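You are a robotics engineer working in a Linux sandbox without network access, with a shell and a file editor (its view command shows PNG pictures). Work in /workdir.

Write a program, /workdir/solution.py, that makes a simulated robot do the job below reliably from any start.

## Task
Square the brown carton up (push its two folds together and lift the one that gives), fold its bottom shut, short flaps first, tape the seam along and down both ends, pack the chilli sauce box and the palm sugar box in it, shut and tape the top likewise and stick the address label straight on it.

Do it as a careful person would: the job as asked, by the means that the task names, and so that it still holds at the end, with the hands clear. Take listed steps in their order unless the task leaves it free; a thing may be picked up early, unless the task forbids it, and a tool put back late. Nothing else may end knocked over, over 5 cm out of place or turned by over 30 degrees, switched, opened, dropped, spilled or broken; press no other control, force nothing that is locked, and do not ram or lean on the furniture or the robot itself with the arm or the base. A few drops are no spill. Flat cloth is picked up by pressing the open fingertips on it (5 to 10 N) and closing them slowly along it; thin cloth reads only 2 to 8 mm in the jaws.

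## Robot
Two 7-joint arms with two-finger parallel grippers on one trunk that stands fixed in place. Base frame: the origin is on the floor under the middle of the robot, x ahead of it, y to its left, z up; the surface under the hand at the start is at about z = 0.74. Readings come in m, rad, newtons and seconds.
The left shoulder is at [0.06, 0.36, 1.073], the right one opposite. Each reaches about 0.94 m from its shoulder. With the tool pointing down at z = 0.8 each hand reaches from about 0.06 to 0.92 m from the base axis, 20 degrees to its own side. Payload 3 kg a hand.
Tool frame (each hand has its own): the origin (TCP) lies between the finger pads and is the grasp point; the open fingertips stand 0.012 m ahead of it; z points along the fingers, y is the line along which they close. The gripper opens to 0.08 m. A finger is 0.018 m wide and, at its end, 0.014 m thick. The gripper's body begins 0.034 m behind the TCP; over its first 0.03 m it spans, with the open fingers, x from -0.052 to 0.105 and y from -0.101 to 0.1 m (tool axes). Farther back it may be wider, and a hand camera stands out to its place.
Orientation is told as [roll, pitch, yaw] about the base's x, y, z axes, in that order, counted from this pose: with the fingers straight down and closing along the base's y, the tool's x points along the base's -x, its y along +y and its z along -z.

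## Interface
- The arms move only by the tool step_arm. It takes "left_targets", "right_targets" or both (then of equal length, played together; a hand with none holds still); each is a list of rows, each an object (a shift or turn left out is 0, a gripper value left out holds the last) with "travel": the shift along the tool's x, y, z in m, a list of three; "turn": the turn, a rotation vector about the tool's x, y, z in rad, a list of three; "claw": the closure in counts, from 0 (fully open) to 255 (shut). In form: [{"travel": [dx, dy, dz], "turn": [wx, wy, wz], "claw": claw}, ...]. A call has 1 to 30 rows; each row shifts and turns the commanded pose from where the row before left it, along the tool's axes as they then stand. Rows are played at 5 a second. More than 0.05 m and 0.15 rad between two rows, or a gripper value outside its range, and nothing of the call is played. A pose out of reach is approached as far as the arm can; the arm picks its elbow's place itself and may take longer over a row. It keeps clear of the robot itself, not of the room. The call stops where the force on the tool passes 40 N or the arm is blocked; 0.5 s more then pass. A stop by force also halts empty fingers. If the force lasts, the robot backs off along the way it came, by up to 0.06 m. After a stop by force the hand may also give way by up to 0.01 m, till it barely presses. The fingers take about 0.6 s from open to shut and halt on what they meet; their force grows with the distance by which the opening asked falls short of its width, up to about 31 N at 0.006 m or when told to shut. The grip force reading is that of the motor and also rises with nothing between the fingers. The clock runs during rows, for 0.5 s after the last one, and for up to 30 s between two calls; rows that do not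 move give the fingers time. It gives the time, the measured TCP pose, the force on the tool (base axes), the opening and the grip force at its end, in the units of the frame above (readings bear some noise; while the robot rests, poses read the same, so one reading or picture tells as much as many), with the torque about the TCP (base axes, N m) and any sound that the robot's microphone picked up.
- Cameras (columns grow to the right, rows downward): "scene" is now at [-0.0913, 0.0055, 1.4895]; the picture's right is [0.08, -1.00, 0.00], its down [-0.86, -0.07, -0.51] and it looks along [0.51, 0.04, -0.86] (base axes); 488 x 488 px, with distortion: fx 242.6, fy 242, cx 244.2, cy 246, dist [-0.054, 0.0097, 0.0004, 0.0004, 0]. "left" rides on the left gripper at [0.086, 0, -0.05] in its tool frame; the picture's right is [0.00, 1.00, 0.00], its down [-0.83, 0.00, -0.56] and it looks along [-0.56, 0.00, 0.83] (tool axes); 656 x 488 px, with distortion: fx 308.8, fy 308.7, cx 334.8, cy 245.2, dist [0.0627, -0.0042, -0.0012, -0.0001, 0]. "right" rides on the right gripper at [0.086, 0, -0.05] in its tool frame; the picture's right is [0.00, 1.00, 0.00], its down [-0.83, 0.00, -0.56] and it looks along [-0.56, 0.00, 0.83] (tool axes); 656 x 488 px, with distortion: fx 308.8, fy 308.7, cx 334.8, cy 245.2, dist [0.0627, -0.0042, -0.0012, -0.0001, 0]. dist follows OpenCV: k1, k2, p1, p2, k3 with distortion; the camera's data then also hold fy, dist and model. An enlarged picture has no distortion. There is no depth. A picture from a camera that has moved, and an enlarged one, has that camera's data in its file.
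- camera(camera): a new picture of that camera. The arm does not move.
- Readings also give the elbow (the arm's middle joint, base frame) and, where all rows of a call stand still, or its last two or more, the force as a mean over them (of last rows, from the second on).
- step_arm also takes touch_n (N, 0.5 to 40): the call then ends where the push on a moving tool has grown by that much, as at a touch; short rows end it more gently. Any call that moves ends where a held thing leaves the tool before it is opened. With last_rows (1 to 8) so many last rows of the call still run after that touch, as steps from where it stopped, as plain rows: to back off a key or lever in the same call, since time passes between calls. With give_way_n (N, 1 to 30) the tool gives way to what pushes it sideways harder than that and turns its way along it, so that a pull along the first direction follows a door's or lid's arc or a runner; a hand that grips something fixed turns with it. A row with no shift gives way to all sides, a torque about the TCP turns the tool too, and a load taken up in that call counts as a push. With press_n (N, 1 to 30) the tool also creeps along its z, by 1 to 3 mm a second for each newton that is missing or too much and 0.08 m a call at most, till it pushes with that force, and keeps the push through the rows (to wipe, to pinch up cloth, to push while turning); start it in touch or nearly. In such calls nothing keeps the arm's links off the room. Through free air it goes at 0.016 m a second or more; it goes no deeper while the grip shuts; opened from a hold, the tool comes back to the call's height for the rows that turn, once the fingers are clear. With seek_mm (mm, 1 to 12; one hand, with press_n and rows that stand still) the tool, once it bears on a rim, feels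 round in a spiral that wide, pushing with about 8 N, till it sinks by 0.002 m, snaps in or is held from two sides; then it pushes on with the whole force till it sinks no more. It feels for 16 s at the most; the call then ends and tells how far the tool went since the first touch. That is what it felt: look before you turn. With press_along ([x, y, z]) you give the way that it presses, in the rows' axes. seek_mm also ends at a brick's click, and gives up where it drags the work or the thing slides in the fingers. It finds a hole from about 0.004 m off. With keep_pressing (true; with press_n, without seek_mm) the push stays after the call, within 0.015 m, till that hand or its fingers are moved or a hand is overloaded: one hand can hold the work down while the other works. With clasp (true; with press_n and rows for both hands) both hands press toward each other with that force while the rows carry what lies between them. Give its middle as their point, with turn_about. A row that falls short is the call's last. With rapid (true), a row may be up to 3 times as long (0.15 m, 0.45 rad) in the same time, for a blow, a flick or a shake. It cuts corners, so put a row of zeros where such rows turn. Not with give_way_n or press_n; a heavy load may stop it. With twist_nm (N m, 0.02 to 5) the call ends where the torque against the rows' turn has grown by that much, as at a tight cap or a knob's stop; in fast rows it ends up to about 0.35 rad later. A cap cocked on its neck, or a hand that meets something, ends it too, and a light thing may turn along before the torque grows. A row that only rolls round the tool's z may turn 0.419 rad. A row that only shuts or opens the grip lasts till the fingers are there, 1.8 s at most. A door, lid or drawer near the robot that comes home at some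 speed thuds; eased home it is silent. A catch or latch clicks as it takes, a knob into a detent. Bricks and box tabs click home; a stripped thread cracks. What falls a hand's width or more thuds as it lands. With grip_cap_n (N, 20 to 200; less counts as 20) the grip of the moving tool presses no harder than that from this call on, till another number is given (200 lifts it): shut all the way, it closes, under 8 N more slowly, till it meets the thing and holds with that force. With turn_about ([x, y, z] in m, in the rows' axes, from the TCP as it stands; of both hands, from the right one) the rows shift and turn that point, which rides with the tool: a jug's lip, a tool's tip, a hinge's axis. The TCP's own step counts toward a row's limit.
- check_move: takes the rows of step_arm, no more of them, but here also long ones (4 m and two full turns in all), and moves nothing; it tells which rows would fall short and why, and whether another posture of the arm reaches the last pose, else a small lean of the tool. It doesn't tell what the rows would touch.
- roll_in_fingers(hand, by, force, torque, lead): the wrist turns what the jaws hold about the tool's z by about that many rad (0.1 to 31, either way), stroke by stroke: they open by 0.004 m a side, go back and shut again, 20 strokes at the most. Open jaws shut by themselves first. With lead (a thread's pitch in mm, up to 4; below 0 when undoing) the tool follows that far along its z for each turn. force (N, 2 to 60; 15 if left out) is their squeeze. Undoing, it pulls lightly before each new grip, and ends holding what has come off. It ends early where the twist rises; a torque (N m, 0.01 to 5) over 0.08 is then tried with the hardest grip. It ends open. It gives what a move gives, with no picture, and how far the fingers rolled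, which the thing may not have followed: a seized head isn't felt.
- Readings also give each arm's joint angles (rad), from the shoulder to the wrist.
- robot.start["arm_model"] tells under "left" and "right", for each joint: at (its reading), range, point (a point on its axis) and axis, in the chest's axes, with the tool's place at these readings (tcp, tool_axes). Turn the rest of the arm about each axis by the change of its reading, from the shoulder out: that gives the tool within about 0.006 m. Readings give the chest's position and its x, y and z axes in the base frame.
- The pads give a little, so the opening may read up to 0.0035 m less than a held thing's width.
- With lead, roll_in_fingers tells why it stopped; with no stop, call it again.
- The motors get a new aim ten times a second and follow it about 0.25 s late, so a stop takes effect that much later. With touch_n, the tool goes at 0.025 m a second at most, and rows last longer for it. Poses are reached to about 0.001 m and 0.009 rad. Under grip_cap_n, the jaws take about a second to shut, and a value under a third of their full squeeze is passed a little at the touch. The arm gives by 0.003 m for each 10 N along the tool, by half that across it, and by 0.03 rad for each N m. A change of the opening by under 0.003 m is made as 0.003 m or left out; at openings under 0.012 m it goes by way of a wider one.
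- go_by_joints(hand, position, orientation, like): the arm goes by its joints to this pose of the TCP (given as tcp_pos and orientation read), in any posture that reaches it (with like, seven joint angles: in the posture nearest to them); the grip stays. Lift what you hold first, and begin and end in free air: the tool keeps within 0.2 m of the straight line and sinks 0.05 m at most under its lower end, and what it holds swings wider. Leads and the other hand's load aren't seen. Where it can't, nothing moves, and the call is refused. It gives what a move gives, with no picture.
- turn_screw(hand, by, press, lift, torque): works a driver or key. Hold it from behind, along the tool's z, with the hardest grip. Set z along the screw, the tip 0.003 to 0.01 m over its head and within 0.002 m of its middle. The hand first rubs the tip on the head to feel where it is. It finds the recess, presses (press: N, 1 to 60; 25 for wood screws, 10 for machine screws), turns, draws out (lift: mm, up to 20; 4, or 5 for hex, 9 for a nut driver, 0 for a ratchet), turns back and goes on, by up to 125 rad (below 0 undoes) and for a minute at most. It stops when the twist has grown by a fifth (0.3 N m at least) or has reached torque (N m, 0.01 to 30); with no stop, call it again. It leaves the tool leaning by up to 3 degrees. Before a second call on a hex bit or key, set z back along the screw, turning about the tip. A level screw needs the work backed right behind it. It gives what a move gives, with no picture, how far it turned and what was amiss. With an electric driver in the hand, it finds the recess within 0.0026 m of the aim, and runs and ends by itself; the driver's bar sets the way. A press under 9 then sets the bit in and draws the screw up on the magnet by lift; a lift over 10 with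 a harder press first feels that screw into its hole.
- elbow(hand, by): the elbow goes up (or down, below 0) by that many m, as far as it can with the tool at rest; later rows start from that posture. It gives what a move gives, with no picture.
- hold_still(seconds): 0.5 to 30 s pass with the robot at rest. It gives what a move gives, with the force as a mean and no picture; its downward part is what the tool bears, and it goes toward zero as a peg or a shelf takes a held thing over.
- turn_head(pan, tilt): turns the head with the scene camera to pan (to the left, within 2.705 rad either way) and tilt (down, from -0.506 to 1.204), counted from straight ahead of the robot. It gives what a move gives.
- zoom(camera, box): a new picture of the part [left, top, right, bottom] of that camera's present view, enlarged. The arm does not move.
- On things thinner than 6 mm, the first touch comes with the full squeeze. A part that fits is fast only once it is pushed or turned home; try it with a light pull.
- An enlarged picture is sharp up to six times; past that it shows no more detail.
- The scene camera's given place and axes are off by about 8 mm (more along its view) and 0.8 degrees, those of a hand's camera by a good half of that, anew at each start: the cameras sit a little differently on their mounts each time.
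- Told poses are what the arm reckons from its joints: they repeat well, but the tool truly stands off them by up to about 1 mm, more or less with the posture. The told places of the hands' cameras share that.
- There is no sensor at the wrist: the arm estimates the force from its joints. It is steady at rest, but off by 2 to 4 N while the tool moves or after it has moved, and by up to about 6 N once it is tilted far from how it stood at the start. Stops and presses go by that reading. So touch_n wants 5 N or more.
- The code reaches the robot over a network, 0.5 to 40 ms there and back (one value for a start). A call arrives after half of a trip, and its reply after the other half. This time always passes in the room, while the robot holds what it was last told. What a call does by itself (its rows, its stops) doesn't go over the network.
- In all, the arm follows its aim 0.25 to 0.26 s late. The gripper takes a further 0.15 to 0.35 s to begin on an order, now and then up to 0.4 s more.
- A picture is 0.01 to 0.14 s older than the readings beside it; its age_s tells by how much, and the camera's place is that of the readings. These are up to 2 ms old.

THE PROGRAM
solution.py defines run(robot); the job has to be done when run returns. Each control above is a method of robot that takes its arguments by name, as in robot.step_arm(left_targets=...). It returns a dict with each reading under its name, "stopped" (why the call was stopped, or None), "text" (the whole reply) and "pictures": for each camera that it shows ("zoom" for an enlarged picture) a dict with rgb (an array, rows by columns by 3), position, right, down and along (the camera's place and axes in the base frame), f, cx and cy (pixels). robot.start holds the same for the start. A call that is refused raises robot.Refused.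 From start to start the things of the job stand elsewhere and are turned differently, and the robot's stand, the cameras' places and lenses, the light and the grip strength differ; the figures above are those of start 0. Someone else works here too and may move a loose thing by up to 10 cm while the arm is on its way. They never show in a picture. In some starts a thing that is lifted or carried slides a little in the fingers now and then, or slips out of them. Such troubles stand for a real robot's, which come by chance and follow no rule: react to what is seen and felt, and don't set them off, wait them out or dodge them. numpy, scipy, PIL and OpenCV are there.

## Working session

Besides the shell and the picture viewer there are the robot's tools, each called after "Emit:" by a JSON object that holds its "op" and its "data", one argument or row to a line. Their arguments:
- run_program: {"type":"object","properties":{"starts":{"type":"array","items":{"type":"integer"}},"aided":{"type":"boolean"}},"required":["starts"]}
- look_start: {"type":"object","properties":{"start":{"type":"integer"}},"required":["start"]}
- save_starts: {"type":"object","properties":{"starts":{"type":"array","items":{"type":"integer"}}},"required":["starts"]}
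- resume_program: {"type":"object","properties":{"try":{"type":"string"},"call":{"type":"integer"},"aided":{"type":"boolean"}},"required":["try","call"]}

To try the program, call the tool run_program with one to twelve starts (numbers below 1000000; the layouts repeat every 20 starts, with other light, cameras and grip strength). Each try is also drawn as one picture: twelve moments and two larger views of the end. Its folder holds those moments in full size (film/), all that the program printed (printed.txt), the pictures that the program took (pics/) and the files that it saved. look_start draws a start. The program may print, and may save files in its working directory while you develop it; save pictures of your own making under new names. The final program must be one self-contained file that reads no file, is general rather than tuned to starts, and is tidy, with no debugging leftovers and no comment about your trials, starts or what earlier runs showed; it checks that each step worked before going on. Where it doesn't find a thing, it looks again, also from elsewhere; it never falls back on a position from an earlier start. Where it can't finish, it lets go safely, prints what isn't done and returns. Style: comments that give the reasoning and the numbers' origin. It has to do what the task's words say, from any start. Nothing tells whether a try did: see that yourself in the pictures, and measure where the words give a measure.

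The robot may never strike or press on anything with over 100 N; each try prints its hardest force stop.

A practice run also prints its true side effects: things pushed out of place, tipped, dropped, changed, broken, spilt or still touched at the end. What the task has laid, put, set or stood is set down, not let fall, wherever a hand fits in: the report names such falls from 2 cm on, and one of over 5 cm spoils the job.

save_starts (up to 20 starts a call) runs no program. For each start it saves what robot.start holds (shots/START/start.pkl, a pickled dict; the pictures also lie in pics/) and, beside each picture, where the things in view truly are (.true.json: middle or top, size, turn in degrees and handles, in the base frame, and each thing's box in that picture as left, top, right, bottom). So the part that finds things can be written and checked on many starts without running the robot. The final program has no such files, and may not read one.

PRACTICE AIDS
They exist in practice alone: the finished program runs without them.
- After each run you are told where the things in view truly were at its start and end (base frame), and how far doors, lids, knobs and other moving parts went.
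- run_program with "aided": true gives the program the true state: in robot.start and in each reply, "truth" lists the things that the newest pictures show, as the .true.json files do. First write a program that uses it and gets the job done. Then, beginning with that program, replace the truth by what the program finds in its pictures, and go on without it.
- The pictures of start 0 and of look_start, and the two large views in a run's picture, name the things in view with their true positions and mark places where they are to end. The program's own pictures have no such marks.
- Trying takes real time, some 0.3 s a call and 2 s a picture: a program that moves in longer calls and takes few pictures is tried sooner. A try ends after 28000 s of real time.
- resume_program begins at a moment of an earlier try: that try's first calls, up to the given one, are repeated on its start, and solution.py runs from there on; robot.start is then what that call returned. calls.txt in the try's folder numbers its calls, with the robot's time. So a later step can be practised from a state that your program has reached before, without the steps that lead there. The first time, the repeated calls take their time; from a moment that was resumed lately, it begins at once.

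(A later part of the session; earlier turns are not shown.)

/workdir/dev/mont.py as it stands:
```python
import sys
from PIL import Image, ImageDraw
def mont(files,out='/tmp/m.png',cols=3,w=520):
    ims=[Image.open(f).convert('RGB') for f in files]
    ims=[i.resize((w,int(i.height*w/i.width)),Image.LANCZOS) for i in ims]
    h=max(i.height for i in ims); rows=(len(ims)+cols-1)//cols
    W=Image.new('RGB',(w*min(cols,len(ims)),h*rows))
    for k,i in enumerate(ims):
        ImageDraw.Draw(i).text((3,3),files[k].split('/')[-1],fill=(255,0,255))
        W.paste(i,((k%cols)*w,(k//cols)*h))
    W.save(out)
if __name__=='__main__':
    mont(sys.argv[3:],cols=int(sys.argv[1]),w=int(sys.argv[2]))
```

Emit:
{"op": "run_program", "data": {
  "starts": [1002,1005,1007,1008,1011,1013,1015,1016,1004,1006,1014,1019]
}}

```text
start 1002: the program ran to its end; ended at 1011 s after 563 calls; force stops 0; side effects: none; picture: runs/129_start1002/film.png
truly, at the start (base frame, m): brown carton middle [0.577, -0.103, 0.742], turned -88.0 degrees; chilli sauce box middle [0.614, 0.185, 0.775], turned -94.0 degrees; brown carton inside top [0.533, -0.105, 0.828], turned -88.0 degrees; palm sugar box middle [0.521, 0.249, 0.765], turned -85.0 degrees; address label middle [0.79, 0.13, 0.815], turned -110.0 degrees; brown carton back bottom flap middle [0.49, -0.276, 0.752], turned to 0.0 degrees (shut 90.0, open 0.0); brown carton back wall middle [0.583, -0.273, 0.752], turned to 178.0 degrees (shut 90.0, open 0.0); brown carton front bottom flap middle [0.484, -0.106, 0.742], turned to 0.0 degrees (shut 90.0, open 0.0); brown carton left bottom flap middle [0.486, -0.071, 0.749], turned to 0.0 degrees (shut 90.0, open 0.0); brown carton left wall middle [0.576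, -0.068, 0.749], turned to 2.0 degrees (shut 90.0, open 0.0); brown carton back top flap middle [0.677, -0.27, 0.752], turned to 0.0 degrees (shut 90.0, open 0.0); brown carton front top flap middle [0.671, -0.1, 0.742], turned to 0.0 degrees (shut 90.0, open 0.0); brown carton left top flap middle [0.666, -0.065, 0.749], turned to 0.0 degrees (shut 90.0, open 0.0); label feeder middle [0.815, 0.122, 0.777], turned -110.0 degrees; red tape gun middle [0.678, -0.517, 0.769], turned 12.0 degrees
truly, at the end (base frame, m): brown carton middle [0.679, -0.057, 0.792], turned -76.0 degrees; address label middle [0.64, -0.076, 0.845], turned -166.0 degrees; red tape gun middle [0.675, -0.52, 0.769], turned 11.0 degrees
truly, parts that move: brown carton back bottom flap turns from 90 (shut) to 0 (open) degrees: 0 at the start, -87.8 to 90 on the way, 90 at the end; brown carton back wall turns from 90 (shut) to 0 (open) degrees: 178 at the start, 45 to 178 on the way, 90.6 at the end; brown carton front bottom flap turns from 90 (shut) to 0 (open) degrees: 0 at the start, -2.9 to 90 on the way, 90 at the end; brown carton left bottom flap turns from 90 (shut) to 0 (open) degrees: 0 at the start, 0 to 90 on the way, 89.7 at the end; brown carton left wall turns from 90 (shut) to 0 (open) degrees: 2 at the start, 2 to 135 on the way, 89.4 at the end; brown carton back top flap turns from 90 (shut) to 0 (open) degrees: 0 at the start, -88.3 to 89.8 on the way, 89.6 at the end; brown carton front top flap turns from 90 (shut) to 0 (open) degrees: 0 at the start, -91.3 to 90 on the way, 89.8 at the end; brown carton left top flap turns from 90 (shut) to 0 (open) degrees: 0 at the start, 0 to 91 on the way, 89.7 at the end
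The carton is packed, taped and labelled.

start 1005: the program ran to its end; ended at 995 s after 531 calls; force stops 0; side effects: none; picture: runs/129_start1005/film.png
truly, at the start (base frame, m): brown carton middle [0.582, -0.121, 0.742], turned -86.0 degrees; chilli sauce box middle [0.558, 0.119, 0.775], turned 170.0 degrees; brown carton inside top [0.538, -0.125, 0.828], turned -86.0 degrees; palm sugar box middle [0.578, 0.225, 0.765], turned 10.0 degrees; address label middle [0.725, 0.155, 0.815], turned -90.0 degrees; brown carton back wall middle [0.596, -0.29, 0.752], turned to 178.0 degrees (shut 90.0, open 0.0); brown carton back bottom flap middle [0.502, -0.298, 0.752], turned to 0.0 degrees (shut 90.0, open 0.0); brown carton back top flap middle [0.689, -0.283, 0.752], turned to 0.0 degrees (shut 90.0, open 0.0); brown carton front bottom flap middle [0.489, -0.128, 0.742], turned to 0.0 degrees (shut 90.0, open 0.0); brown carton left wall middle [0.58, -0.086, 0.749], turned to 2.0 degrees (shut 90.0, open 0.0); brown carton left bottom flap middle [0.49, -0.093, 0.749], turned to 0.0 degrees (shut 90.0, open 0.0); brown carton front top flap middle [0.676, -0.114, 0.742], turned to 0.0 degrees (shut 90.0, open 0.0); label feeder middle [0.751, 0.155, 0.777], turned -90.0 degrees; brown carton left top flap middle [0.669, -0.079, 0.749], turned to 0.0 degrees (shut 90.0, open 0.0); red tape gun middle [0.624, -0.521, 0.769], turned 10.0 degrees
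truly, at the end (base frame, m): brown carton middle [0.64, -0.056, 0.792], turned -77.0 degrees; address label middle [0.603, -0.068, 0.845], turned -167.0 degrees; red tape gun middle [0.628, -0.522, 0.769], turned 9.0 degrees; brown carton left wall middle [0.528, 0.04, 0.792], turned to 87.9 degrees (shut 90.0, open 0.0); brown carton left top flap middle [0.54, -0.002, 0.839], turned to 89.7 degrees (shut 90.0, open 0.0)
truly, parts that move: brown carton back wall turns from 90 (shut) to 0 (open) degrees: 178 at the start, 45 to 178 on the way, 92.1 at the end; brown carton back bottom flap turns from 90 (shut) to 0 (open) degrees: 0 at the start, -87.3 to 90 on the way, 90 at the end; brown carton back top flap turns from 90 (shut) to 0 (open) degrees: 0 at the start, -89.4 to 90.1 on the way, 89.9 at the end; brown carton front bottom flap turns from 90 (shut) to 0 (open) degrees: 0 at the start, -2.3 to 90 on the way, 90 at the end; brown carton left wall turns from 90 (shut) to 0 (open) degrees: 2 at the start, 2 to 135 on the way, 87.9 at the end; brown carton left bottom flap turns from 90 (shut) to 0 (open) degrees: 0 at the start, 0 to 89.7 on the way, 89.7 at the end; brown carton front top flap turns from 90 (shut) to 0 (open) degrees: 0 at the start, -88.6 to 90 on the way, 89.9 at the end; brown carton left top flap turns from 90 (shut) to 0 (open) degrees: 0 at the start, 0 to 89.8 on the way, 89.7 at the end
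The carton is packed, taped and labelled.

start 1007: the program ran to its end; ended at 26 s after 25 calls; force stops 0; side effects: none; picture: runs/129_start1007/film.png
truly, at the start (base frame, m): brown carton middle [0.541, -0.046, 0.742], turned -89.0 degrees; chilli sauce box middle [0.477, 0.157, 0.775], turned -4.0 degrees; brown carton inside top [0.496, -0.046, 0.828], turned -89.0 degrees; palm sugar box middle [0.494, 0.284, 0.765], turned 49.0 degrees; address label middle [0.669, 0.27, 0.815], turned -125.0 degrees; brown carton back top flap middle [0.637, -0.214, 0.752], turned to 0.0 degrees (shut 90.0, open 0.0); brown carton back wall middle [0.543, -0.216, 0.752], turned to 178.0 degrees (shut 90.0, open 0.0); label feeder middle [0.691, 0.255, 0.777], turned -125.0 degrees; red tape gun middle [0.648, -0.433, 0.769], turned 4.0 degrees; brown carton back bottom flap middle [0.449, -0.217, 0.752], turned to 0.0 degrees (shut 90.0, open 0.0); brown carton front top flap middle [0.634, -0.044, 0.742], turned to 0.0 degrees (shut 90.0, open 0.0); brown carton left top flap middle [0.63, -0.009, 0.749], turned to 0.0 degrees (shut 90.0, open 0.0); brown carton left wall middle [0.54, -0.011, 0.749], turned to 2.0 degrees (shut 90.0, open 0.0); leaflet middle [0.917, -0.047, 0.873], turned -90.0 degrees; brown carton front bottom flap middle [0.447, -0.047, 0.742], turned to 0.0 degrees (shut 90.0, open 0.0); brown carton left bottom flap middle [0.45, -0.012, 0.749], turned to 0.0 degrees (shut 90.0, open 0.0)
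truly, at the end (base frame, m): brown carton middle [0.541, -0.046, 0.742], turned -89.0 degrees; chilli sauce box middle [0.477, 0.157, 0.775], turned -4.0 degrees; brown carton inside top [0.496, -0.046, 0.828], turned -89.0 degrees; palm sugar box middle [0.494, 0.284, 0.765], turned 49.0 degrees; address label middle [0.669, 0.27, 0.815], turned -125.0 degrees; label feeder middle [0.691, 0.255, 0.777], turned -125.0 degrees; red tape gun middle [0.648, -0.433, 0.769], turned 4.0 degrees
truly, parts that move: brown carton back top flap turns from 90 (shut) to 0 (open) degrees: 0 at the start, 0 to 0 on the way, 0 at the end; brown carton back wall turns from 90 (shut) to 0 (open) degrees: 178 at the start, 178 to 178 on the way, 178 at the end; brown carton back bottom flap turns from 90 (shut) to 0 (open) degrees: 0 at the start, 0 to 0 on the way, 0 at the end; brown carton front top flap turns from 90 (shut) to 0 (open) degrees: 0 at the start, 0 to 0 on the way, 0 at the end; brown carton left top flap turns from 90 (shut) to 0 (open) degrees: 0 at the start, 0 to 0 on the way, 0 at the end; brown carton left wall turns from 90 (shut) to 0 (open) degrees: 2 at the start, 2 to 2 on the way, 2 at the end; brown carton front bottom flap turns from 90 (shut) to 0 (open) degrees: 0 at the start, 0 to 0 on the way, 0 at the end; brown carton left bottom flap turns from 90 (shut) to 0 (open) degrees: 0 at the start, 0 to 0 on the way, 0 at the end
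Stopped, since the flat carton is not to be seen.  Not done: make room for the carton; square the carton up; fold its bottom shut; tape its bottom; turn it upright; pack the chilli sauce box; pack the palm sugar box; fold its top shut; tape its top; stick the label on.

start 1008: the program ran to its end; ended at 949 s after 523 calls; force stops 0; side effects: none; picture: runs/129_start1008/film.png
truly, at the start (base frame, m): brown carton middle [0.575, -0.077, 0.742], turned -80.0 degrees; chilli sauce box middle [0.495, 0.137, 0.775], turned 1.0 degrees; brown carton inside top [0.532, -0.085, 0.828], turned -80.0 degrees; palm sugar box middle [0.519, 0.315, 0.765], turned 105.0 degrees; address label middle [0.658, 0.231, 0.815], turned -90.0 degrees; brown carton back top flap middle [0.698, -0.228, 0.752], turned to 0.0 degrees (shut 90.0, open 0.0); brown carton back wall middle [0.606, -0.245, 0.752], turned to 178.0 degrees (shut 90.0, open 0.0); brown carton front top flap middle [0.668, -0.061, 0.742], turned to 0.0 degrees (shut 90.0, open 0.0); leaflet middle [0.92, -0.209, 0.873], turned -85.0 degrees; brown carton left top flap middle [0.658, -0.027, 0.749], turned to 0.0 degrees (shut 90.0, open 0.0); brown carton back bottom flap middle [0.514, -0.261, 0.752], turned to 0.0 degrees (shut 90.0, open 0.0); brown carton left wall middle [0.569, -0.043, 0.749], turned to 2.0 degrees (shut 90.0, open 0.0); brown carton front bottom flap middle [0.483, -0.094, 0.742], turned to 0.0 degrees (shut 90.0, open 0.0); brown carton left bottom flap middle [0.481, -0.059, 0.749], turned to 0.0 degrees (shut 90.0, open 0.0); label feeder middle [0.684, 0.231, 0.777], turned -90.0 degrees; red tape gun middle [0.621, -0.462, 0.769], turned 30.0 degrees
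truly, at the end (base frame, m): brown carton middle [0.588, -0.018, 0.792], turned -77.0 degrees; address label middle [0.549, -0.032, 0.845], turned -166.0 degrees; brown carton left top flap middle [0.487, 0.037, 0.839], turned to 89.7 degrees (shut 90.0, open 0.0); brown carton left wall middle [0.476, 0.079, 0.792], turned to 88.5 degrees (shut 90.0, open 0.0); red tape gun middle [0.628, -0.461, 0.769], turned 28.0 degrees; label feeder middle [0.684, 0.231, 0.777], turned -90.0 degrees
truly, parts that move: brown carton back top flap turns from 90 (shut) to 0 (open) degrees: 0 at the start, -88 to 90 on the way, 89.9 at the end; brown carton back wall turns from 90 (shut) to 0 (open) degrees: 178 at the start, 45 to 178 on the way, 91.5 at the end; brown carton front top flap turns from 90 (shut) to 0 (open) degrees: 0 at the start, -88.7 to 89.9 on the way, 89.9 at the end; brown carton left top flap turns from 90 (shut) to 0 (open) degrees: 0 at the start, 0 to 89.7 on the way, 89.7 at the end; brown carton back bottom flap turns from 90 (shut) to 0 (open) degrees: 0 at the start, -87.9 to 90 on the way, 90 at the end; brown carton left wall turns from 90 (shut) to 0 (open) degrees: 2 at the start, 2 to 135 on the way, 88.5 at the end; brown carton front bottom flap turns from 90 (shut) to 0 (open) degrees: 0 at the start, -1.4 to 90 on the way, 90 at the end; brown carton left bottom flap turns from 90 (shut) to 0 (open) degrees: 0 at the start, 0 to 89.7 on the way, 89.7 at the end
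The carton is packed, taped and labelled.

start 1011: the program ran to its end; ended at 997 s after 545 calls; force stops 0; side effects: none; picture: runs/129_start1011/film.png
truly, at the start (base frame, m): brown carton middle [0.553, -0.16, 0.742], turned -76.0 degrees; chilli sauce box middle [0.554, 0.026, 0.775], turned -5.0 degrees; brown carton inside top [0.51, -0.171, 0.828], turned -76.0 degrees; palm sugar box middle [0.564, 0.216, 0.765], turned -96.0 degrees; address label middle [0.763, 0.015, 0.815], turned -74.0 degrees; brown carton back bottom flap middle [0.503, -0.348, 0.752], turned to 0.0 degrees (shut 90.0, open 0.0); brown carton back wall middle [0.594, -0.325, 0.752], turned to 178.0 degrees (shut 90.0, open 0.0); brown carton front bottom flap middle [0.462, -0.183, 0.742], turned to 0.0 degrees (shut 90.0, open 0.0); brown carton left bottom flap middle [0.457, -0.148, 0.749], turned to 0.0 degrees (shut 90.0, open 0.0); brown carton left wall middle [0.545, -0.126, 0.749], turned to 2.0 degrees (shut 90.0, open 0.0); brown carton back top flap middle [0.685, -0.303, 0.752], turned to 0.0 degrees (shut 90.0, open 0.0); brown carton front top flap middle [0.644, -0.138, 0.742], turned to 0.0 degrees (shut 90.0, open 0.0); brown carton left top flap middle [0.632, -0.105, 0.749], turned to 0.0 degrees (shut 90.0, open 0.0)
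truly, at the end (base frame, m): brown carton middle [0.638, -0.221, 0.792], turned -77.0 degrees; address label middle [0.598, -0.233, 0.845], turned -167.0 degrees; brown carton right top flap middle [0.57, -0.319, 0.839], turned to 89.7 degrees (shut 90.0, open 0.0); brown carton back top flap middle [0.512, -0.254, 0.843], turned to 89.8 degrees (shut 90.0, open 0.0); brown carton right wall middle [0.581, -0.361, 0.792], turned to 88.5 degrees (shut 90.0, open 0.0); brown carton back wall middle [0.47, -0.263, 0.792], turned to 91.5 degrees (shut 90.0, open 0.0); brown carton front top flap middle [0.596, -0.23, 0.843], turned to 90.0 degrees (shut 90.0, open 0.0)
truly, parts that move: brown carton back bottom flap turns from 90 (shut) to 0 (open) degrees: 0 at the start, -87.5 to 90 on the way, 90 at the end; brown carton back wall turns from 90 (shut) to 0 (open) degrees: 178 at the start, 45 to 178 on the way, 91.5 at the end; brown carton front bottom flap turns from 90 (shut) to 0 (open) degrees: 0 at the start, -1.8 to 90 on the way, 90 at the end; brown carton left bottom flap turns from 90 (shut) to 0 (open) degrees: 0 at the start, 0 to 90 on the way, 89.7 at the end; brown carton left wall turns from 90 (shut) to 0 (open) degrees: 2 at the start, 2 to 135 on the way, 88.5 at the end; brown carton back top flap turns from 90 (shut) to 0 (open) degrees: 0 at the start, -90.2 to 90.1 on the way, 89.8 at the end; brown carton front top flap turns from 90 (shut) to 0 (open) degrees: 0 at the start, -89.3 to 90.1 on the way, 90 at the end; brown carton left top flap turns from 90 (shut) to 0 (open) degrees: 0 at the start, 0 to 90.1 on the way, 89.7 at the end
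The carton is packed, taped and labelled.

start 1013: the program ran to its end; ended at 989 s after 543 calls; force stops 1, the hardest at 40 N; side effects: none; picture: runs/129_start1013/film.png
truly, at the start (base frame, m): brown carton middle [0.564, -0.193, 0.742], turned -99.0 degrees; chilli sauce box middle [0.487, -0.001, 0.775], turned 8.0 degrees; brown carton inside top [0.52, -0.186, 0.828], turned -99.0 degrees; palm sugar box middle [0.556, 0.197, 0.765], turned 94.0 degrees; address label middle [0.651, 0.131, 0.815], turned -77.0 degrees; label feeder middle [0.677, 0.137, 0.777], turned -77.0 degrees; brown carton left wall middle [0.569, -0.158, 0.749], turned to 2.0 degrees (shut 90.0, open 0.0); brown carton back wall middle [0.538, -0.361, 0.752], turned to 178.0 degrees (shut 90.0, open 0.0); brown carton front bottom flap middle [0.471, -0.179, 0.742], turned to 0.0 degrees (shut 90.0, open 0.0); brown carton left bottom flap middle [0.48, -0.145, 0.749], turned to 0.0 degrees (shut 90.0, open 0.0); brown carton back bottom flap middle [0.445, -0.347, 0.752], turned to 0.0 degrees (shut 90.0, open 0.0); brown carton left top flap middle [0.658, -0.172, 0.749], turned to 0.0 degrees (shut 90.0, open 0.0); brown carton front top flap middle [0.657, -0.207, 0.742], turned to 0.0 degrees (shut 90.0, open 0.0); brown carton back top flap middle [0.631, -0.375, 0.752], turned to 0.0 degrees (shut 90.0, open 0.0); leaflet middle [0.861, -0.198, 0.873], turned -84.0 degrees
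truly, at the end (base frame, m): brown carton middle [0.589, -0.078, 0.792], turned -77.0 degrees; address label middle [0.55, -0.093, 0.845], turned -167.0 degrees; red tape gun middle [0.595, -0.665, 0.769], turned 4.0 degrees; brown carton left wall middle [0.478, 0.02, 0.792], turned to 88.6 degrees (shut 90.0, open 0.0); brown carton left top flap middle [0.488, -0.021, 0.839], turned to 89.7 degrees (shut 90.0, open 0.0)
truly, parts that move: brown carton left wall turns from 90 (shut) to 0 (open) degrees: 2 at the start, 2 to 135 on the way, 88.6 at the end; brown carton back wall turns from 90 (shut) to 0 (open) degrees: 178 at the start, 45 to 178 on the way, 91.4 at the end; brown carton front bottom flap turns from 90 (shut) to 0 (open) degrees: 0 at the start, -1.4 to 90 on the way, 90 at the end; brown carton left bottom flap turns from 90 (shut) to 0 (open) degrees: 0 at the start, 0 to 90.3 on the way, 89.7 at the end; brown carton back bottom flap turns from 90 (shut) to 0 (open) degrees: 0 at the start, -89.4 to 90 on the way, 90 at the end; brown carton left top flap turns from 90 (shut) to 0 (open) degrees: 0 at the start, 0 to 90.6 on the way, 89.7 at the end; brown carton front top flap turns from 90 (shut) to 0 (open) degrees: 0 at the start, -88.1 to 90.2 on the way, 90 at the end; brown carton back top flap turns from 90 (shut) to 0 (open) degrees: 0 at the start, -91.5 to 90.2 on the way, 89.9 at the end
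The carton is packed, taped and labelled.

start 1015: the program ran to its end; ended at 636 s after 357 calls; force stops 1, the hardest at 40 N; side effects: none; picture: runs/129_start1015/film.png
truly, at the start (base frame, m): brown carton middle [0.562, -0.206, 0.742], turned -79.0 degrees; chilli sauce box middle [0.552, 0.007, 0.775], turned 30.0 degrees; brown carton inside top [0.518, -0.215, 0.828], turned -79.0 degrees; palm sugar box middle [0.58, 0.244, 0.765], turned -138.0 degrees; address label middle [0.791, 0.052, 0.815], turned -90.0 degrees; brown carton back wall middle [0.596, -0.372, 0.752], turned to 178.0 degrees (shut 90.0, open 0.0); brown carton back bottom flap middle [0.504, -0.391, 0.752], turned to 0.0 degrees (shut 90.0, open 0.0); brown carton back top flap middle [0.688, -0.354, 0.752], turned to 0.0 degrees (shut 90.0, open 0.0); red tape gun middle [0.637, -0.573, 0.769], turned 13.0 degrees; brown carton front bottom flap middle [0.47, -0.224, 0.742], turned to 0.0 degrees (shut 90.0, open 0.0); brown carton left wall middle [0.555, -0.171, 0.749], turned to 2.0 degrees (shut 90.0, open 0.0); brown carton left bottom flap middle [0.467, -0.189, 0.749], turned to 0.0 degrees (shut 90.0, open 0.0); brown carton front top flap middle [0.654, -0.187, 0.742], turned to 0.0 degrees (shut 90.0, open 0.0); label feeder middle [0.817, 0.052, 0.777], turned -90.0 degrees; brown carton left top flap middle [0.643, -0.154, 0.749], turned to 0.0 degrees (shut 90.0, open 0.0); leaflet middle [0.96, -0.333, 0.873], turned -99.0 degrees
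truly, at the end (base frame, m): brown carton middle [0.469, -0.102, 0.792], turned 105.0 degrees; chilli sauce box middle [0.914, 0.228, 0.775], turned -30.0 degrees; brown carton inside top [0.553, -0.079, 0.748], turned 105.0 degrees; palm sugar box middle [0.684, 0.234, 0.765], turned 150.0 degrees; address label middle [0.791, 0.052, 0.815], turned -90.0 degrees; brown carton right top flap middle [0.521, 0.039, 0.882], turned to 0.0 degrees (shut 90.0, open 0.0); red tape gun middle [0.639, -0.573, 0.769], turned 12.0 degrees; brown carton left top flap middle [0.584, -0.197, 0.882], turned to -0.0 degrees (shut 90.0, open 0.0); brown carton right wall middle [0.521, 0.039, 0.793], turned to 89.6 degrees (shut 90.0, open 0.0)
truly, parts that move: brown carton back wall turns from 90 (shut) to 0 (open) degrees: 178 at the start, 45 to 178 on the way, 90.4 at the end; brown carton back bottom flap turns from 90 (shut) to 0 (open) degrees: 0 at the start, -88.6 to 90 on the way, 89.9 at the end; brown carton back top flap turns from 90 (shut) to 0 (open) degrees: 0 at the start, -87.4 to 2.3 on the way, -42.9 at the end; brown carton front bottom flap turns from 90 (shut) to 0 (open) degrees: 0 at the start, -1.9 to 90 on the way, 89.9 at the end; brown carton left wall turns from 90 (shut) to 0 (open) degrees: 2 at the start, 2 to 135 on the way, 89.6 at the end; brown carton left bottom flap turns from 90 (shut) to 0 (open) degrees: 0 at the start, 0 to 90 on the way, 89.7 at the end; brown carton front top flap turns from 90 (shut) to 0 (open) degrees: 0 at the start, -88.6 to 1.9 on the way, -43.6 at the end; brown carton left top flap turns from 90 (shut) to 0 (open) degrees: 0 at the start, 0 to 0 on the way, -0 at the end
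Stopped, since the chilli sauce box is not in the carton.  Not done: pack the chilli sauce box; pack the palm sugar box; fold its top shut; tape its top; stick the label on.

start 1016: the program ran to its end; ended at 968 s after 543 calls; force stops 0; side effects: none; picture: runs/129_start1016/film.png
truly, at the start (base frame, m): brown carton middle [0.508, -0.203, 0.742], turned -77.0 degrees; chilli sauce box middle [0.466, 0.046, 0.775], turned 4.0 degrees; brown carton inside top [0.465, -0.213, 0.828], turned -77.0 degrees; palm sugar box middle [0.532, 0.141, 0.765], turned -6.0 degrees; address label middle [0.684, 0.076, 0.815], turned -123.0 degrees; brown carton back wall middle [0.548, -0.368, 0.752], turned to 178.0 degrees (shut 90.0, open 0.0); brown carton left wall middle [0.5, -0.169, 0.749], turned to 2.0 degrees (shut 90.0, open 0.0); brown carton back bottom flap middle [0.457, -0.39, 0.752], turned to 0.0 degrees (shut 90.0, open 0.0); brown carton back top flap middle [0.639, -0.346, 0.752], turned to 0.0 degrees (shut 90.0, open 0.0); brown carton front bottom flap middle [0.417, -0.225, 0.742], turned to 0.0 degrees (shut 90.0, open 0.0); brown carton left bottom flap middle [0.413, -0.19, 0.749], turned to 0.0 degrees (shut 90.0, open 0.0); brown carton front top flap middle [0.6, -0.181, 0.742], turned to 0.0 degrees (shut 90.0, open 0.0); brown carton left top flap middle [0.588, -0.148, 0.749], turned to 0.0 degrees (shut 90.0, open 0.0); label feeder middle [0.706, 0.062, 0.777], turned -123.0 degrees
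truly, at the end (base frame, m): brown carton middle [0.582, -0.08, 0.792], turned -72.0 degrees; address label middle [0.545, -0.101, 0.845], turned -162.0 degrees; red tape gun middle [0.656, -0.632, 0.769], turned 29.0 degrees
truly, parts that move: brown carton back wall turns from 90 (shut) to 0 (open) degrees: 178 at the start, 45 to 178 on the way, 91.1 at the end; brown carton left wall turns from 90 (shut) to 0 (open) degrees: 2 at the start, 2 to 135 on the way, 88.9 at the end; brown carton back bottom flap turns from 90 (shut) to 0 (open) degrees: 0 at the start, -87.2 to 90 on the way, 90 at the end; brown carton back top flap turns from 90 (shut) to 0 (open) degrees: 0 at the start, -89 to 90 on the way, 89.9 at the end; brown carton front bottom flap turns from 90 (shut) to 0 (open) degrees: 0 at the start, -1.9 to 90 on the way, 90 at the end; brown carton left bottom flap turns from 90 (shut) to 0 (open) degrees: 0 at the start, 0 to 89.9 on the way, 89.7 at the end; brown carton front top flap turns from 90 (shut) to 0 (open) degrees: 0 at the start, -88.6 to 90 on the way, 90 at the end; brown carton left top flap turns from 90 (shut) to 0 (open) degrees: 0 at the start, 0 to 89.9 on the way, 89.7 at the end
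The carton is packed, taped and labelled.

start 1004: the program ran to its end; ended at 987 s after 537 calls; force stops 0; side effects: none; picture: runs/129_start1004/film.png
truly, at the start (base frame, m): brown carton middle [0.605, -0.145, 0.742], turned -90.0 degrees; chilli sauce box middle [0.504, 0.037, 0.775], turned -7.0 degrees; brown carton inside top [0.56, -0.145, 0.828], turned -90.0 degrees; palm sugar box middle [0.49, 0.192, 0.765], turned -154.0 degrees; address label middle [0.725, 0.105, 0.815], turned -90.0 degrees; brown carton front bottom flap middle [0.511, -0.145, 0.742], turned to 0.0 degrees (shut 90.0, open 0.0); brown carton back bottom flap middle [0.511, -0.315, 0.752], turned to 0.0 degrees (shut 90.0, open 0.0); brown carton left bottom flap middle [0.515, -0.11, 0.749], turned to 0.0 degrees (shut 90.0, open 0.0); brown carton back wall middle [0.605, -0.315, 0.752], turned to 178.0 degrees (shut 90.0, open 0.0); brown carton left wall middle [0.605, -0.11, 0.749], turned to 2.0 degrees (shut 90.0, open 0.0); brown carton front top flap middle [0.699, -0.145, 0.742], turned to 0.0 degrees (shut 90.0, open 0.0); brown carton left top flap middle [0.695, -0.11, 0.749], turned to 0.0 degrees (shut 90.0, open 0.0); brown carton back top flap middle [0.699, -0.315, 0.752], turned to 0.0 degrees (shut 90.0, open 0.0); label feeder middle [0.751, 0.105, 0.777], turned -90.0 degrees
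truly, at the end (base frame, m): brown carton middle [0.638, -0.079, 0.792], turned -77.0 degrees; address label middle [0.599, -0.095, 0.845], turned -166.0 degrees; red tape gun middle [0.631, -0.57, 0.769], turned 9.0 degrees
truly, parts that move: brown carton front bottom flap turns from 90 (shut) to 0 (open) degrees: 0 at the start, -2 to 90 on the way, 90 at the end; brown carton back bottom flap turns from 90 (shut) to 0 (open) degrees: 0 at the start, -88.2 to 90 on the way, 90 at the end; brown carton left bottom flap turns from 90 (shut) to 0 (open) degrees: 0 at the start, 0 to 90.1 on the way, 89.7 at the end; brown carton back wall turns from 90 (shut) to 0 (open) degrees: 178 at the start, 45 to 178 on the way, 91 at the end; brown carton left wall turns from 90 (shut) to 0 (open) degrees: 2 at the start, 2 to 135 on the way, 89 at the end; brown carton front top flap turns from 90 (shut) to 0 (open) degrees: 0 at the start, -88.9 to 90.2 on the way, 90 at the end; brown carton left top flap turns from 90 (shut) to 0 (open) degrees: 0 at the start, 0 to 90 on the way, 89.7 at the end; brown carton back top flap turns from 90 (shut) to 0 (open) degrees: 0 at the start, -88.8 to 90.3 on the way, 89.9 at the end
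The carton is packed, taped and labelled.

start 1006: the program ran to its end; ended at 984 s after 530 calls; force stops 0; side effects: none; picture: runs/129_start1006/film.png
truly, at the start (base frame, m): brown carton middle [0.711, -0.214, 0.742], turned -113.0 degrees; chilli sauce box middle [0.718, -0.005, 0.775], turned -163.0 degrees; brown carton inside top [0.67, -0.197, 0.828], turned -113.0 degrees; palm sugar box middle [0.581, 0.215, 0.765], turned 112.0 degrees; address label middle [0.756, 0.176, 0.815], turned -122.0 degrees; brown carton back bottom flap middle [0.558, -0.333, 0.752], turned to 0.0 degrees (shut 90.0, open 0.0); label feeder middle [0.778, 0.162, 0.777], turned -122.0 degrees; brown carton front bottom flap middle [0.625, -0.177, 0.742], turned to 0.0 degrees (shut 90.0, open 0.0); brown carton left bottom flap middle [0.642, -0.146, 0.749], turned to 0.0 degrees (shut 90.0, open 0.0); brown carton back wall middle [0.644, -0.37, 0.752], turned to 178.0 degrees (shut 90.0, open 0.0); brown carton left wall middle [0.725, -0.182, 0.749], turned to 2.0 degrees (shut 90.0, open 0.0); brown carton back top flap middle [0.73, -0.407, 0.752], turned to 0.0 degrees (shut 90.0, open 0.0)
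truly, at the end (base frame, m): brown carton middle [0.685, -0.059, 0.792], turned -71.0 degrees; address label middle [0.646, -0.079, 0.845], turned -161.0 degrees
truly, parts that move: brown carton back bottom flap turns from 90 (shut) to 0 (open) degrees: 0 at the start, -87.3 to 90.2 on the way, 90 at the end; brown carton front bottom flap turns from 90 (shut) to 0 (open) degrees: 0 at the start, -1.6 to 90.2 on the way, 90 at the end; brown carton left bottom flap turns from 90 (shut) to 0 (open) degrees: 0 at the start, 0 to 90 on the way, 89.7 at the end; brown carton back wall turns from 90 (shut) to 0 (open) degrees: 178 at the start, 45 to 178 on the way, 90.7 at the end; brown carton left wall turns from 90 (shut) to 0 (open) degrees: 2 at the start, 2 to 135 on the way, 89.2 at the end; brown carton back top flap turns from 90 (shut) to 0 (open) degrees: 0 at the start, -86 to 90.2 on the way, 89.9 at the end; brown carton right bottom flap turns from 90 (shut) to 0 (open) degrees: -0 at the start, -0 to 90 on the way, 89.7 at the end; brown carton left top flap turns from 90 (shut) to 0 (open) degrees: 0 at the start, 0 to 89.9 on the way, 89.7 at the end
The carton is packed, taped and labelled.

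start 1014: the program ran to its end; ended at 1115 s after 593 calls; force stops 0; side effects: none; picture: runs/129_start1014/film.png
truly, at the start (base frame, m): brown carton middle [0.586, -0.181, 0.742], turned -105.0 degrees; chilli sauce box middle [0.514, 0.034, 0.775], turned 23.0 degrees; brown carton inside top [0.543, -0.17, 0.828], turned -105.0 degrees; palm sugar box middle [0.476, 0.191, 0.765], turned -138.0 degrees; address label middle [0.704, 0.042, 0.815], turned -104.0 degrees; brown carton back bottom flap middle [0.45, -0.321, 0.752], turned to 0.0 degrees (shut 90.0, open 0.0); brown carton back wall middle [0.541, -0.345, 0.752], turned to 178.0 degrees (shut 90.0, open 0.0); label feeder middle [0.73, 0.036, 0.777], turned -104.0 degrees; brown carton front bottom flap middle [0.495, -0.157, 0.742], turned to 0.0 degrees (shut 90.0, open 0.0); brown carton left bottom flap middle [0.508, -0.124, 0.749], turned to 0.0 degrees (shut 90.0, open 0.0); brown carton left wall middle [0.595, -0.148, 0.749], turned to 2.0 degrees (shut 90.0, open 0.0); brown carton back top flap middle [0.631, -0.37, 0.752], turned to 0.0 degrees (shut 90.0, open 0.0); brown carton front top flap middle [0.676, -0.206, 0.742], turned to 0.0 degrees (shut 90.0, open 0.0); brown carton left top flap middle [0.682, -0.171, 0.749], turned to 0.0 degrees (shut 90.0, open 0.0); jar lid middle [0.615, 0.52, 0.755], turned -90.0 degrees
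truly, at the end (base frame, m): brown carton middle [0.589, -0.108, 0.792], turned -76.0 degrees; address label middle [0.55, -0.125, 0.845], turned -166.0 degrees; red tape gun middle [0.602, -0.651, 0.769], turned -16.0 degrees; brown carton right top flap middle [0.523, -0.207, 0.839], turned to 89.7 degrees (shut 90.0, open 0.0); brown carton right wall middle [0.534, -0.248, 0.792], turned to 89.0 degrees (shut 90.0, open 0.0)
truly, parts that move: brown carton back bottom flap turns from 90 (shut) to 0 (open) degrees: 0 at the start, -87 to 90 on the way, 90 at the end; brown carton back wall turns from 90 (shut) to 0 (open) degrees: 178 at the start, 45 to 178 on the way, 91 at the end; brown carton front bottom flap turns from 90 (shut) to 0 (open) degrees: 0 at the start, -1.9 to 90 on the way, 90 at the end; brown carton left bottom flap turns from 90 (shut) to 0 (open) degrees: 0 at the start, 0 to 89.7 on the way, 89.7 at the end; brown carton left wall turns from 90 (shut) to 0 (open) degrees: 2 at the start, 2 to 135 on the way, 89 at the end; brown carton back top flap turns from 90 (shut) to 0 (open) degrees: 0 at the start, -89.2 to 90.3 on the way, 89.6 at the end; brown carton front top flap turns from 90 (shut) to 0 (open) degrees: 0 at the start, -90.5 to 90.3 on the way, 89.9 at the end; brown carton left top flap turns from 90 (shut) to 0 (open) degrees: 0 at the start, 0 to 90.1 on the way, 89.7 at the end
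The carton is packed, taped and labelled.

start 1019: the program ran to its end; ended at 941 s after 522 calls; force stops 0; side effects: none; picture: runs/129_start1019/film.png
truly, at the start (base frame, m): brown carton middle [0.515, -0.264, 0.742], turned -78.0 degrees; chilli sauce box middle [0.398, -0.048, 0.775], turned -36.0 degrees; brown carton inside top [0.471, -0.273, 0.828], turned -78.0 degrees; palm sugar box middle [0.468, 0.145, 0.765], turned -18.0 degrees; address label middle [0.556, 0.016, 0.815], turned -86.0 degrees; label feeder middle [0.582, 0.018, 0.777], turned -86.0 degrees; brown carton back bottom flap middle [0.457, -0.449, 0.752], turned to 0.0 degrees (shut 90.0, open 0.0); brown carton back wall middle [0.549, -0.43, 0.752], turned to 178.0 degrees (shut 90.0, open 0.0); red tape gun middle [0.522, -0.624, 0.769], turned 13.0 degrees; brown carton back top flap middle [0.641, -0.411, 0.752], turned to 0.0 degrees (shut 90.0, open 0.0); brown carton front bottom flap middle [0.423, -0.283, 0.742], turned to 0.0 degrees (shut 90.0, open 0.0); brown carton left bottom flap middle [0.42, -0.248, 0.749], turned to 0.0 degrees (shut 90.0, open 0.0); brown carton left wall middle [0.508, -0.229, 0.749], turned to 2.0 degrees (shut 90.0, open 0.0); brown carton front top flap middle [0.607, -0.245, 0.742], turned to 0.0 degrees (shut 90.0, open 0.0); brown carton left top flap middle [0.596, -0.211, 0.749], turned to 0.0 degrees (shut 90.0, open 0.0); leaflet middle [0.83, -0.256, 0.873], turned -77.0 degrees
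truly, at the end (base frame, m): brown carton middle [0.534, -0.21, 0.792], turned -71.0 degrees; address label middle [0.495, -0.224, 0.845], turned -161.0 degrees; brown carton right top flap middle [0.477, -0.314, 0.839], turned to 89.8 degrees (shut 90.0, open 0.0); brown carton right wall middle [0.492, -0.355, 0.792], turned to 89.1 degrees (shut 90.0, open 0.0); red tape gun middle [0.528, -0.623, 0.769], turned 11.0 degrees; brown carton back top flap middle [0.412, -0.255, 0.843], turned to 90.0 degrees (shut 90.0, open 0.0); jar lid middle [0.565, 0.47, 0.755], turned -90.0 degrees; brown carton front top flap middle [0.493, -0.224, 0.843], turned to 90.0 degrees (shut 90.0, open 0.0); brown carton back wall middle [0.371, -0.269, 0.792], turned to 90.9 degrees (shut 90.0, open 0.0)
truly, parts that move: brown carton back bottom flap turns from 90 (shut) to 0 (open) degrees: 0 at the start, -88.8 to 90.3 on the way, 90 at the end; brown carton back wall turns from 90 (shut) to 0 (open) degrees: 178 at the start, 45 to 178 on the way, 90.9 at the end; brown carton back top flap turns from 90 (shut) to 0 (open) degrees: 0 at the start, -89.6 to 90.3 on the way, 90 at the end; brown carton front bottom flap turns from 90 (shut) to 0 (open) degrees: 0 at the start, -1.9 to 90.2 on the way, 90 at the end; brown carton left bottom flap turns from 90 (shut) to 0 (open) degrees: 0 at the start, 0 to 90 on the way, 89.7 at the end; brown carton left wall turns from 90 (shut) to 0 (open) degrees: 2 at the start, 2 to 135 on the way, 89.1 at the end; brown carton front top flap turns from 90 (shut) to 0 (open) degrees: 0 at the start, -89.2 to 90.3 on the way, 90 at the end; brown carton left top flap turns from 90 (shut) to 0 (open) degrees: 0 at the start, 0 to 90 on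 the way, 89.8 at the end
The carton is packed, taped and labelled.
```

```bash
cd /workdir; ls runs/129_start1007/pics | grep png | tr '\n' ' '; rm -f /tmp/m.png; python3 dev/mont.py 4 400 $(ls runs/129_start1007/pics/*.png | tail -n +4 | head -12); cp /tmp/m.png /tmp/a.png; ls runs/129_start1015/pics | grep png | tail -28| tr '\n' ' '; cat dev/sight.py
```

```text
000_left.png 000_right.png 000_scene.png 007_scene.png 008_scene.png 009_zoom.png 010_zoom.png 011_zoom.png 012_zoom.png 014_left.png 016_left.png 021_right.png 023_right.png 246_right.png 249_zoom.png 273_zoom.png 284_right.png 290_right.png 305_right.png 313_zoom.png 314_zoom.png 316_right.png 322_zoom.png 347_zoom.png 358_zoom.png 359_zoom.png 361_left.png 368_zoom.png 369_scene.png 370_zoom.png 374_left.png 377_zoom.png 378_zoom.png 382_left.png 385_zoom.png 386_zoom.png 391_left.png 394_zoom.png 395_zoom.png 399_left.png 402_zoom.png # ---------------------------------------------------------------- pictures
# Hue is the angle of (log R/G, log G/B) against the grey table, in degrees.
HUES = {"red": (-45, 28), "plain red": (-45, 28), "brown": (33, 68), "lit brown": (33, 68), "yellow": (66, 120), "warm": (-45, 68)}
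CELL = 0.004


class Picture:
    """A camera's picture; `mount` is the shift (m) and turn (rad) of the true camera against the told one."""

    def __init__(self, data, mount):
        self.mount = mount
        self.position = np.array(data["position"])
        self.axes = np.column_stack([data[axis] for axis in ("right", "down", "along")])
        self.focal = np.array([data["f"], data.get("fy", data["f"])])
        self.middle = np.array([data["cx"], data["cy"]])
        self.lens = data.get("dist", np.zeros(4))[:4]
        self.size = np.array(data["rgb"].shape[1::-1])
        rgb = cv2.GaussianBlur(data["rgb"].astype(np.float32), (0, 0), 0.7) + 4
        self.chroma = -np.diff(np.log(rgb), axis=2)
        self.warmth = (rgb[..., 0] - rgb[..., 2]) / (rgb[..., 0] + rgb[..., 2])
        self.light = rgb.mean(2)
        self.glare = np.clip((self.light - 170) / 50, 0, 1)
        self.burnt = rgb[..., 0] > 250  # in full sun the red channel is cut off, which turns brown toward yellow
        # Colours are told against the table, which fills the plainer half of the space before the robot.
        pixels = self.project(grid(np.arange(0.4, 0.85, 0.01), np.arange(-0.75, 0.35, 0.01), TABLE))
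        pixels = pixels[self.holds(pixels)].astype(int)
        chroma, light = self.chroma[pixels[:, 1], pixels[:, 0]], self.light[pixels[:, 1], pixels[:, 0]]
        plain = np.argsort(chroma.sum(1))[:len(pixels) // 2]
        self.grey, self.table_light = (np.median(chroma[plain], 0), np.median(light[plain])) if len(plain) else (0, 128)
        self.grey_warmth = np.tanh(np.sum(self.grey) / 2)

    def project(self, points):
        p = ((points - self.position) @ self.axes - self.mount[:3]) @ Rotation.from_rotvec(self.mount[3:]).as_matrix()
        depth = np.maximum(p[..., 2], 0.01)
        x, y = p[..., 0] / depth, p[..., 1] / depth
        k1, k2, p1, p2 = self.lens
        r2 = np.minimum(x * x + y * y, 4)
        bulge = 1 + k1 * r2 + k2 * r2 * r2
        return self.middle + self.focal * np.stack([x * bulge + 2 * p1 * x * y + p2 * (r2 + 2 * x * x),
                                                    y * bulge + 2 * p2 * x * y + p1 * (r2 + 2 * y * y)], -1)

    def scale(self, points):
        """Pixels per metre at these points."""
        return self.focal[0] / np.maximum((points - self.position) @ self.axes[:, 2], 0.01)

    def holds(self, pixels):
        return np.all((pixels >= 1) & (pixels < self.size - 2), -1)

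    def read(self, image, pixels):
        return ndimage.map_coordinates(image, [pixels[..., 1], pixels[..., 0]], order=1, mode="nearest")

    def shows(self, colour):
        """Where the picture has this colour, from 0 to 1; glare on the glossy things leaves only a tint."""
        a, b = np.moveaxis(self.chroma - self.grey, 2, 0)
        if colour == "white":
            return np.clip(0.5 + np.log(self.light / self.table_light) / 2, 0, 1) * np.clip(2 - np.hypot(a, b) / 0.2, 0, 1)
        hue, (low, high) = np.degrees(np.arctan2(b, a)), HUES[colour]
        depth = np.hypot(a, b) * (1 if "brown" in colour else 1 + 2 * self.glare)
        return np.clip((depth - 0.14) / 0.12, 0, 1) * ((hue > low) & (hue < high + 25 * self.burnt * ("brown" in colour)))

    def profiles(self, colour, lines):
        """Along lines of pixels that run out of a thing: a measure that falls by about 1 at its edge."""
        light, warmth = self.read(self.light, lines), self.read(self.warmth, lines) - self.grey_warmth
        if colour == "white":
            return 2 * light / light.max(1, keepdims=True)
        if colour == "lit brown":  # only the upper face counts, not the shaded board below it
            return 4 * warmth * light / light.max(1, keepdims=True)
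        if colour == "brown":
            return 4 * warmth
        redness = 1.5 * self.read((self.chroma - self.grey) @ (1, -1), lines)  # tells red from wood
        if colour == "plain red":
            return np.maximum(redness, 0)
        # The boxes' white print and stripes belong to them too.
        return np.clip(np.maximum(redness if colour == "red" else 3 * warmth, 2.5 * np.log(light / light[:, -1:]) - 0.2), 0, 1)


def grid(xs, ys, z):
    return np.stack(np.broadcast_arrays(xs[:, None], ys[None, :], z), -1)


def block(xs, ys, zs):
    return np.array([(x, y, z) for x in xs for y in ys for z in zs])


def disc(x, y, radius, zs):
    return np.array([(x + radius * cos(a), y + radius * sin(a), z) for a in range(0, 360, 15) for z in zs])


def hull(points):
    """Indices of the convex outline of points in a plane, counter-clockwise."""
    return cv2.convexHull(np.float32(points), returnPoints=False)[:, 0]


def depth_in(polygon, points):
    """How far the points lie inside a convex, counter-clockwise polygon (below 0: outside)."""
    sides = np.roll(polygon, -1, 0) - polygon
    inward = np.column_stack([-sides[:, 1], sides[:, 0]]) / np.linalg.norm(sides, axis=1)[:, None]
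    return (points @ inward.T - (polygon * inward).sum(1)).min(-1)


def around(place, reach):
    return [(middle - reach, middle + reach) for middle in place.origin[:2]]


# A shape is a list of convex parts (corners, colour) in its own place; a part without a colour only hides others.

def search(picture, shape, xs, ys, yaws):
    """Up to four places, the best first, where the shape's colours stand out from what is round them."""
    reach = int(max(np.abs(corners[:, :2]).max() for corners, _ in shape) * 1.42 / CELL) + 5
    xs, ys = (np.arange(low - reach * CELL, high + reach * CELL, CELL) for low, high in (xs, ys))
    solids = []
    for corners, colour in shape:
        if colour:
            # A cell is filled if the colour shows at both the part's foot and its top above that cell.
            image = picture.shows(colour)
            levels = [picture.project(grid(xs, ys, z)) for z in (corners[:, 2].min(), corners[:, 2].max())]
            solid = np.min([picture.read(image, px) * picture.holds(px) for px in levels], 0)
            solids.append((corners[hull(corners[:, :2])], np.float32(solid)))
    cells = grid(*[np.arange(-reach, reach + 1) * CELL] * 2, 0)
    scores = np.zeros((len(yaws), len(xs) - 2 * reach, len(ys) - 2 * reach))
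    for score, yaw in zip(scores, yaws):
        for foot, solid in solids:
            depth = depth_in(foot[:, :2], (cells @ rot(Z, yaw))[..., :2])
            inside, ring = depth > 0.001, (depth < -0.004) & (depth > -0.016)
            score += cv2.matchTemplate(solid, np.float32(inside / inside.sum() - ring / ring.sum()), cv2.TM_CCORR) / len(solids)
    best = scores.max(0)
    peaks = np.argwhere((best == ndimage.maximum_filter(best, 35)) & (best > 0.15))
    return [Place(xs[i + reach], ys[j + reach], yaws[scores[:, i, j].argmax()])
            for i, j in sorted(peaks, key=lambda peak: -best[tuple(peak)])[:4]]


def outline(picture, shape, place):
    """Points 4 mm apart on the shape's outline in the picture, their outward normals there and their colours."""
    rings = []
    for corners, _ in shape:
        pixels = picture.project(place.points(corners))
        order = hull(pixels)
        rings.append((corners[order], pixels[order]))
    points, normals, colours = [], [], []
    for (corners, pixels), (_, colour) in zip(rings, shape):
        for a, b, side in zip(corners, np.roll(corners, -1, 0), np.roll(pixels, -1, 0) - pixels) if colour else ():
            count = round(np.linalg.norm(b - a) / CELL)
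            if count < 2 or not side.any():
                continue
            along, normal = a + (b - a) * (np.arange(count)[:, None] + 0.5) / count, unit([side[1], -side[0]])
            seen, out = picture.project(place.points(along)), picture.scale(place.points(along))[:, None] * normal
            free = picture.holds(seen)
            for other in (ring for _, ring in rings if ring is not pixels):
                free &= (depth_in(other, seen + 0.0005 * out) < 0) & (depth_in(other, seen + 0.008 * out) < 0)
            points += list(along[free])
            normals += [normal] * free.sum()
            colours += [colour] * free.sum()
    return np.reshape(points, (-1, 3)), np.reshape(normals, (-1, 2)), np.array(colours)


class Edges:
    """Where the picture has the steepest edge within `reach` (m) of each point of a shape's outline."""

    def __init__(self, picture, shape, place, reach):
        points, normals, colours = outline(picture, shape, place)
        self.picture, self.count = picture, len(points)
        pixels, scale = picture.project(place.points(points)), picture.scale(place.points(points))
        steps = np.linspace(-1.25, 1.25, 41) * np.maximum(reach * scale, 3)[:, None]
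        lines = pixels[:, None] + steps[..., None] * normals[:, None]
        profile = np.zeros(steps.shape)
        for colour in set(colours):
            profile[colours == colour] = picture.profiles(colour, lines[colours == colour])
        fall = -ndimage.gaussian_filter1d(profile, 1.5, axis=1, order=1, mode="nearest")
        rows, peak = np.arange(len(points)), 4 + fall[:, 4:-4].argmax(1)
        before, top, after = (fall[rows, peak + i] for i in (-1, 0, 1))
        offset = steps[rows, peak] + (steps[:, 1] - steps[:, 0]) * (after - before) / np.maximum(2 * (2 * top - before - after), 1e-6)
        contrast = profile[rows, np.maximum(peak - 8, 0)] - profile[rows, np.minimum(peak + 8, 40)]
        found = (contrast > 0.2) & (top >= before) & (top >= after)
        self.points, self.normals, self.scale = points[found], normals[found], scale[found]
        self.pixels = (pixels + offset[:, None] * normals)[found]

    def misses(self, place):
        """How far (m) the outline at this place lies from the edges found."""
        return ((self.picture.project(place.points(self.points)) - self.pixels) * self.normals).sum(1) / self.scale

    def hits(self, place):
        return np.sum(np.abs(self.misses(place)) < 0.0025)


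def fit(pictures, shape, place, reaches=(0.012, 0.006, 0.004)):
    """Move the shape onto its edges in the pictures; also gives the share of the outline that then lies on one."""
    for reach in reaches:
        edges = [Edges(picture, shape, place, reach) for picture in pictures]

        def misses(change):
            # The weak pull toward the start settles what the edges leave open.
            return np.concatenate([e.misses(place.changed(*change * place.SLACK)) for e in edges] + [3e-5 * change])

        place = place.changed(*optimize.least_squares(misses, 0 * place.SLACK, loss="cauchy", f_scale=reach / 4).x * place.SLACK)
    return place, sum(e.hits(place) for e in edges) / max(sum(e.count for e in edges), 20)


def best_of(picture, shape, guesses, **how):
    return max((fit([picture], shape, guess, **how) for guess in guesses), key=lambda result: result[1])


def adjust(views, shape, place):
    """Find the cameras' mounts, and with them the shape's true place, from views (camera, picture, place seen)."""
    cameras = {camera: picture.mount for camera, picture, _ in views}
    # The stated errors of the mounts (8 mm and 0.8 degrees; hands: 0.6 of that) weigh against edges good to 3 mm,
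    # since the points along one edge err together.
    spread = np.concatenate([np.repeat((0.008, 0.014), 3) * (1 if camera == "scene" else 0.6) for camera in cameras])
    edges = [Edges(picture, shape, seen, 0.01) for _, picture, seen in views]
    values = np.concatenate([[*place.origin[:2], place.yaw], *cameras.values()])

    def misses(values):
        for mount, part in zip(cameras.values(), values[3:].reshape(-1, 6)):
            mount[:] = part
        return np.concatenate([e.misses(Place(*values[:3])) for e in edges] + [0.003 * values[3:] / spread])

    for reach in (0.01, 0.005, 0.004):
        values = optimize.least_squares(misses, values, loss="soft_l1", f_scale=reach / 4, x_scale="jac").x
        misses(values)
        edges = [Edges(picture, shape, Place(*values[:3]), max(reach / 2, 0.004)) for _, picture, _ in views]
    return Place(*values[:3]), min(e.hits(Place(*values[:3])) / max(e.count, 20) for e in edges)


def table_edges(picture):
    """x of the table's front edge, where it gets darker, and y of its left one, where the grey gives way to wood."""
    xs, ys = np.arange(0.15, 0.65, 0.002), np.arange(-0.45, 0.2, 0.005)
    light = np.log(np.median(picture.read(picture.light, picture.project(grid(xs, ys, TABLE))), 1))
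    # Before the top's edge come 15 mm of its shaded side, then the darker floor.
    front = xs[20 + np.argmax(2 * light[22:] - light[18:-4] - light[:-22] - np.abs(light[22:] - np.log(picture.table_light)))]
    xs, ys = front + np.arange(0.03, 0.35, 0.005), np.arange(0, 0.75, 0.002)
    warm = picture.read(picture.warmth, picture.project(grid(xs, ys, TABLE))) > picture.grey_warmth + 0.1
    return front, ys[np.cumsum(warm.mean(0) - 0.6).argmin()] - 0.01
```

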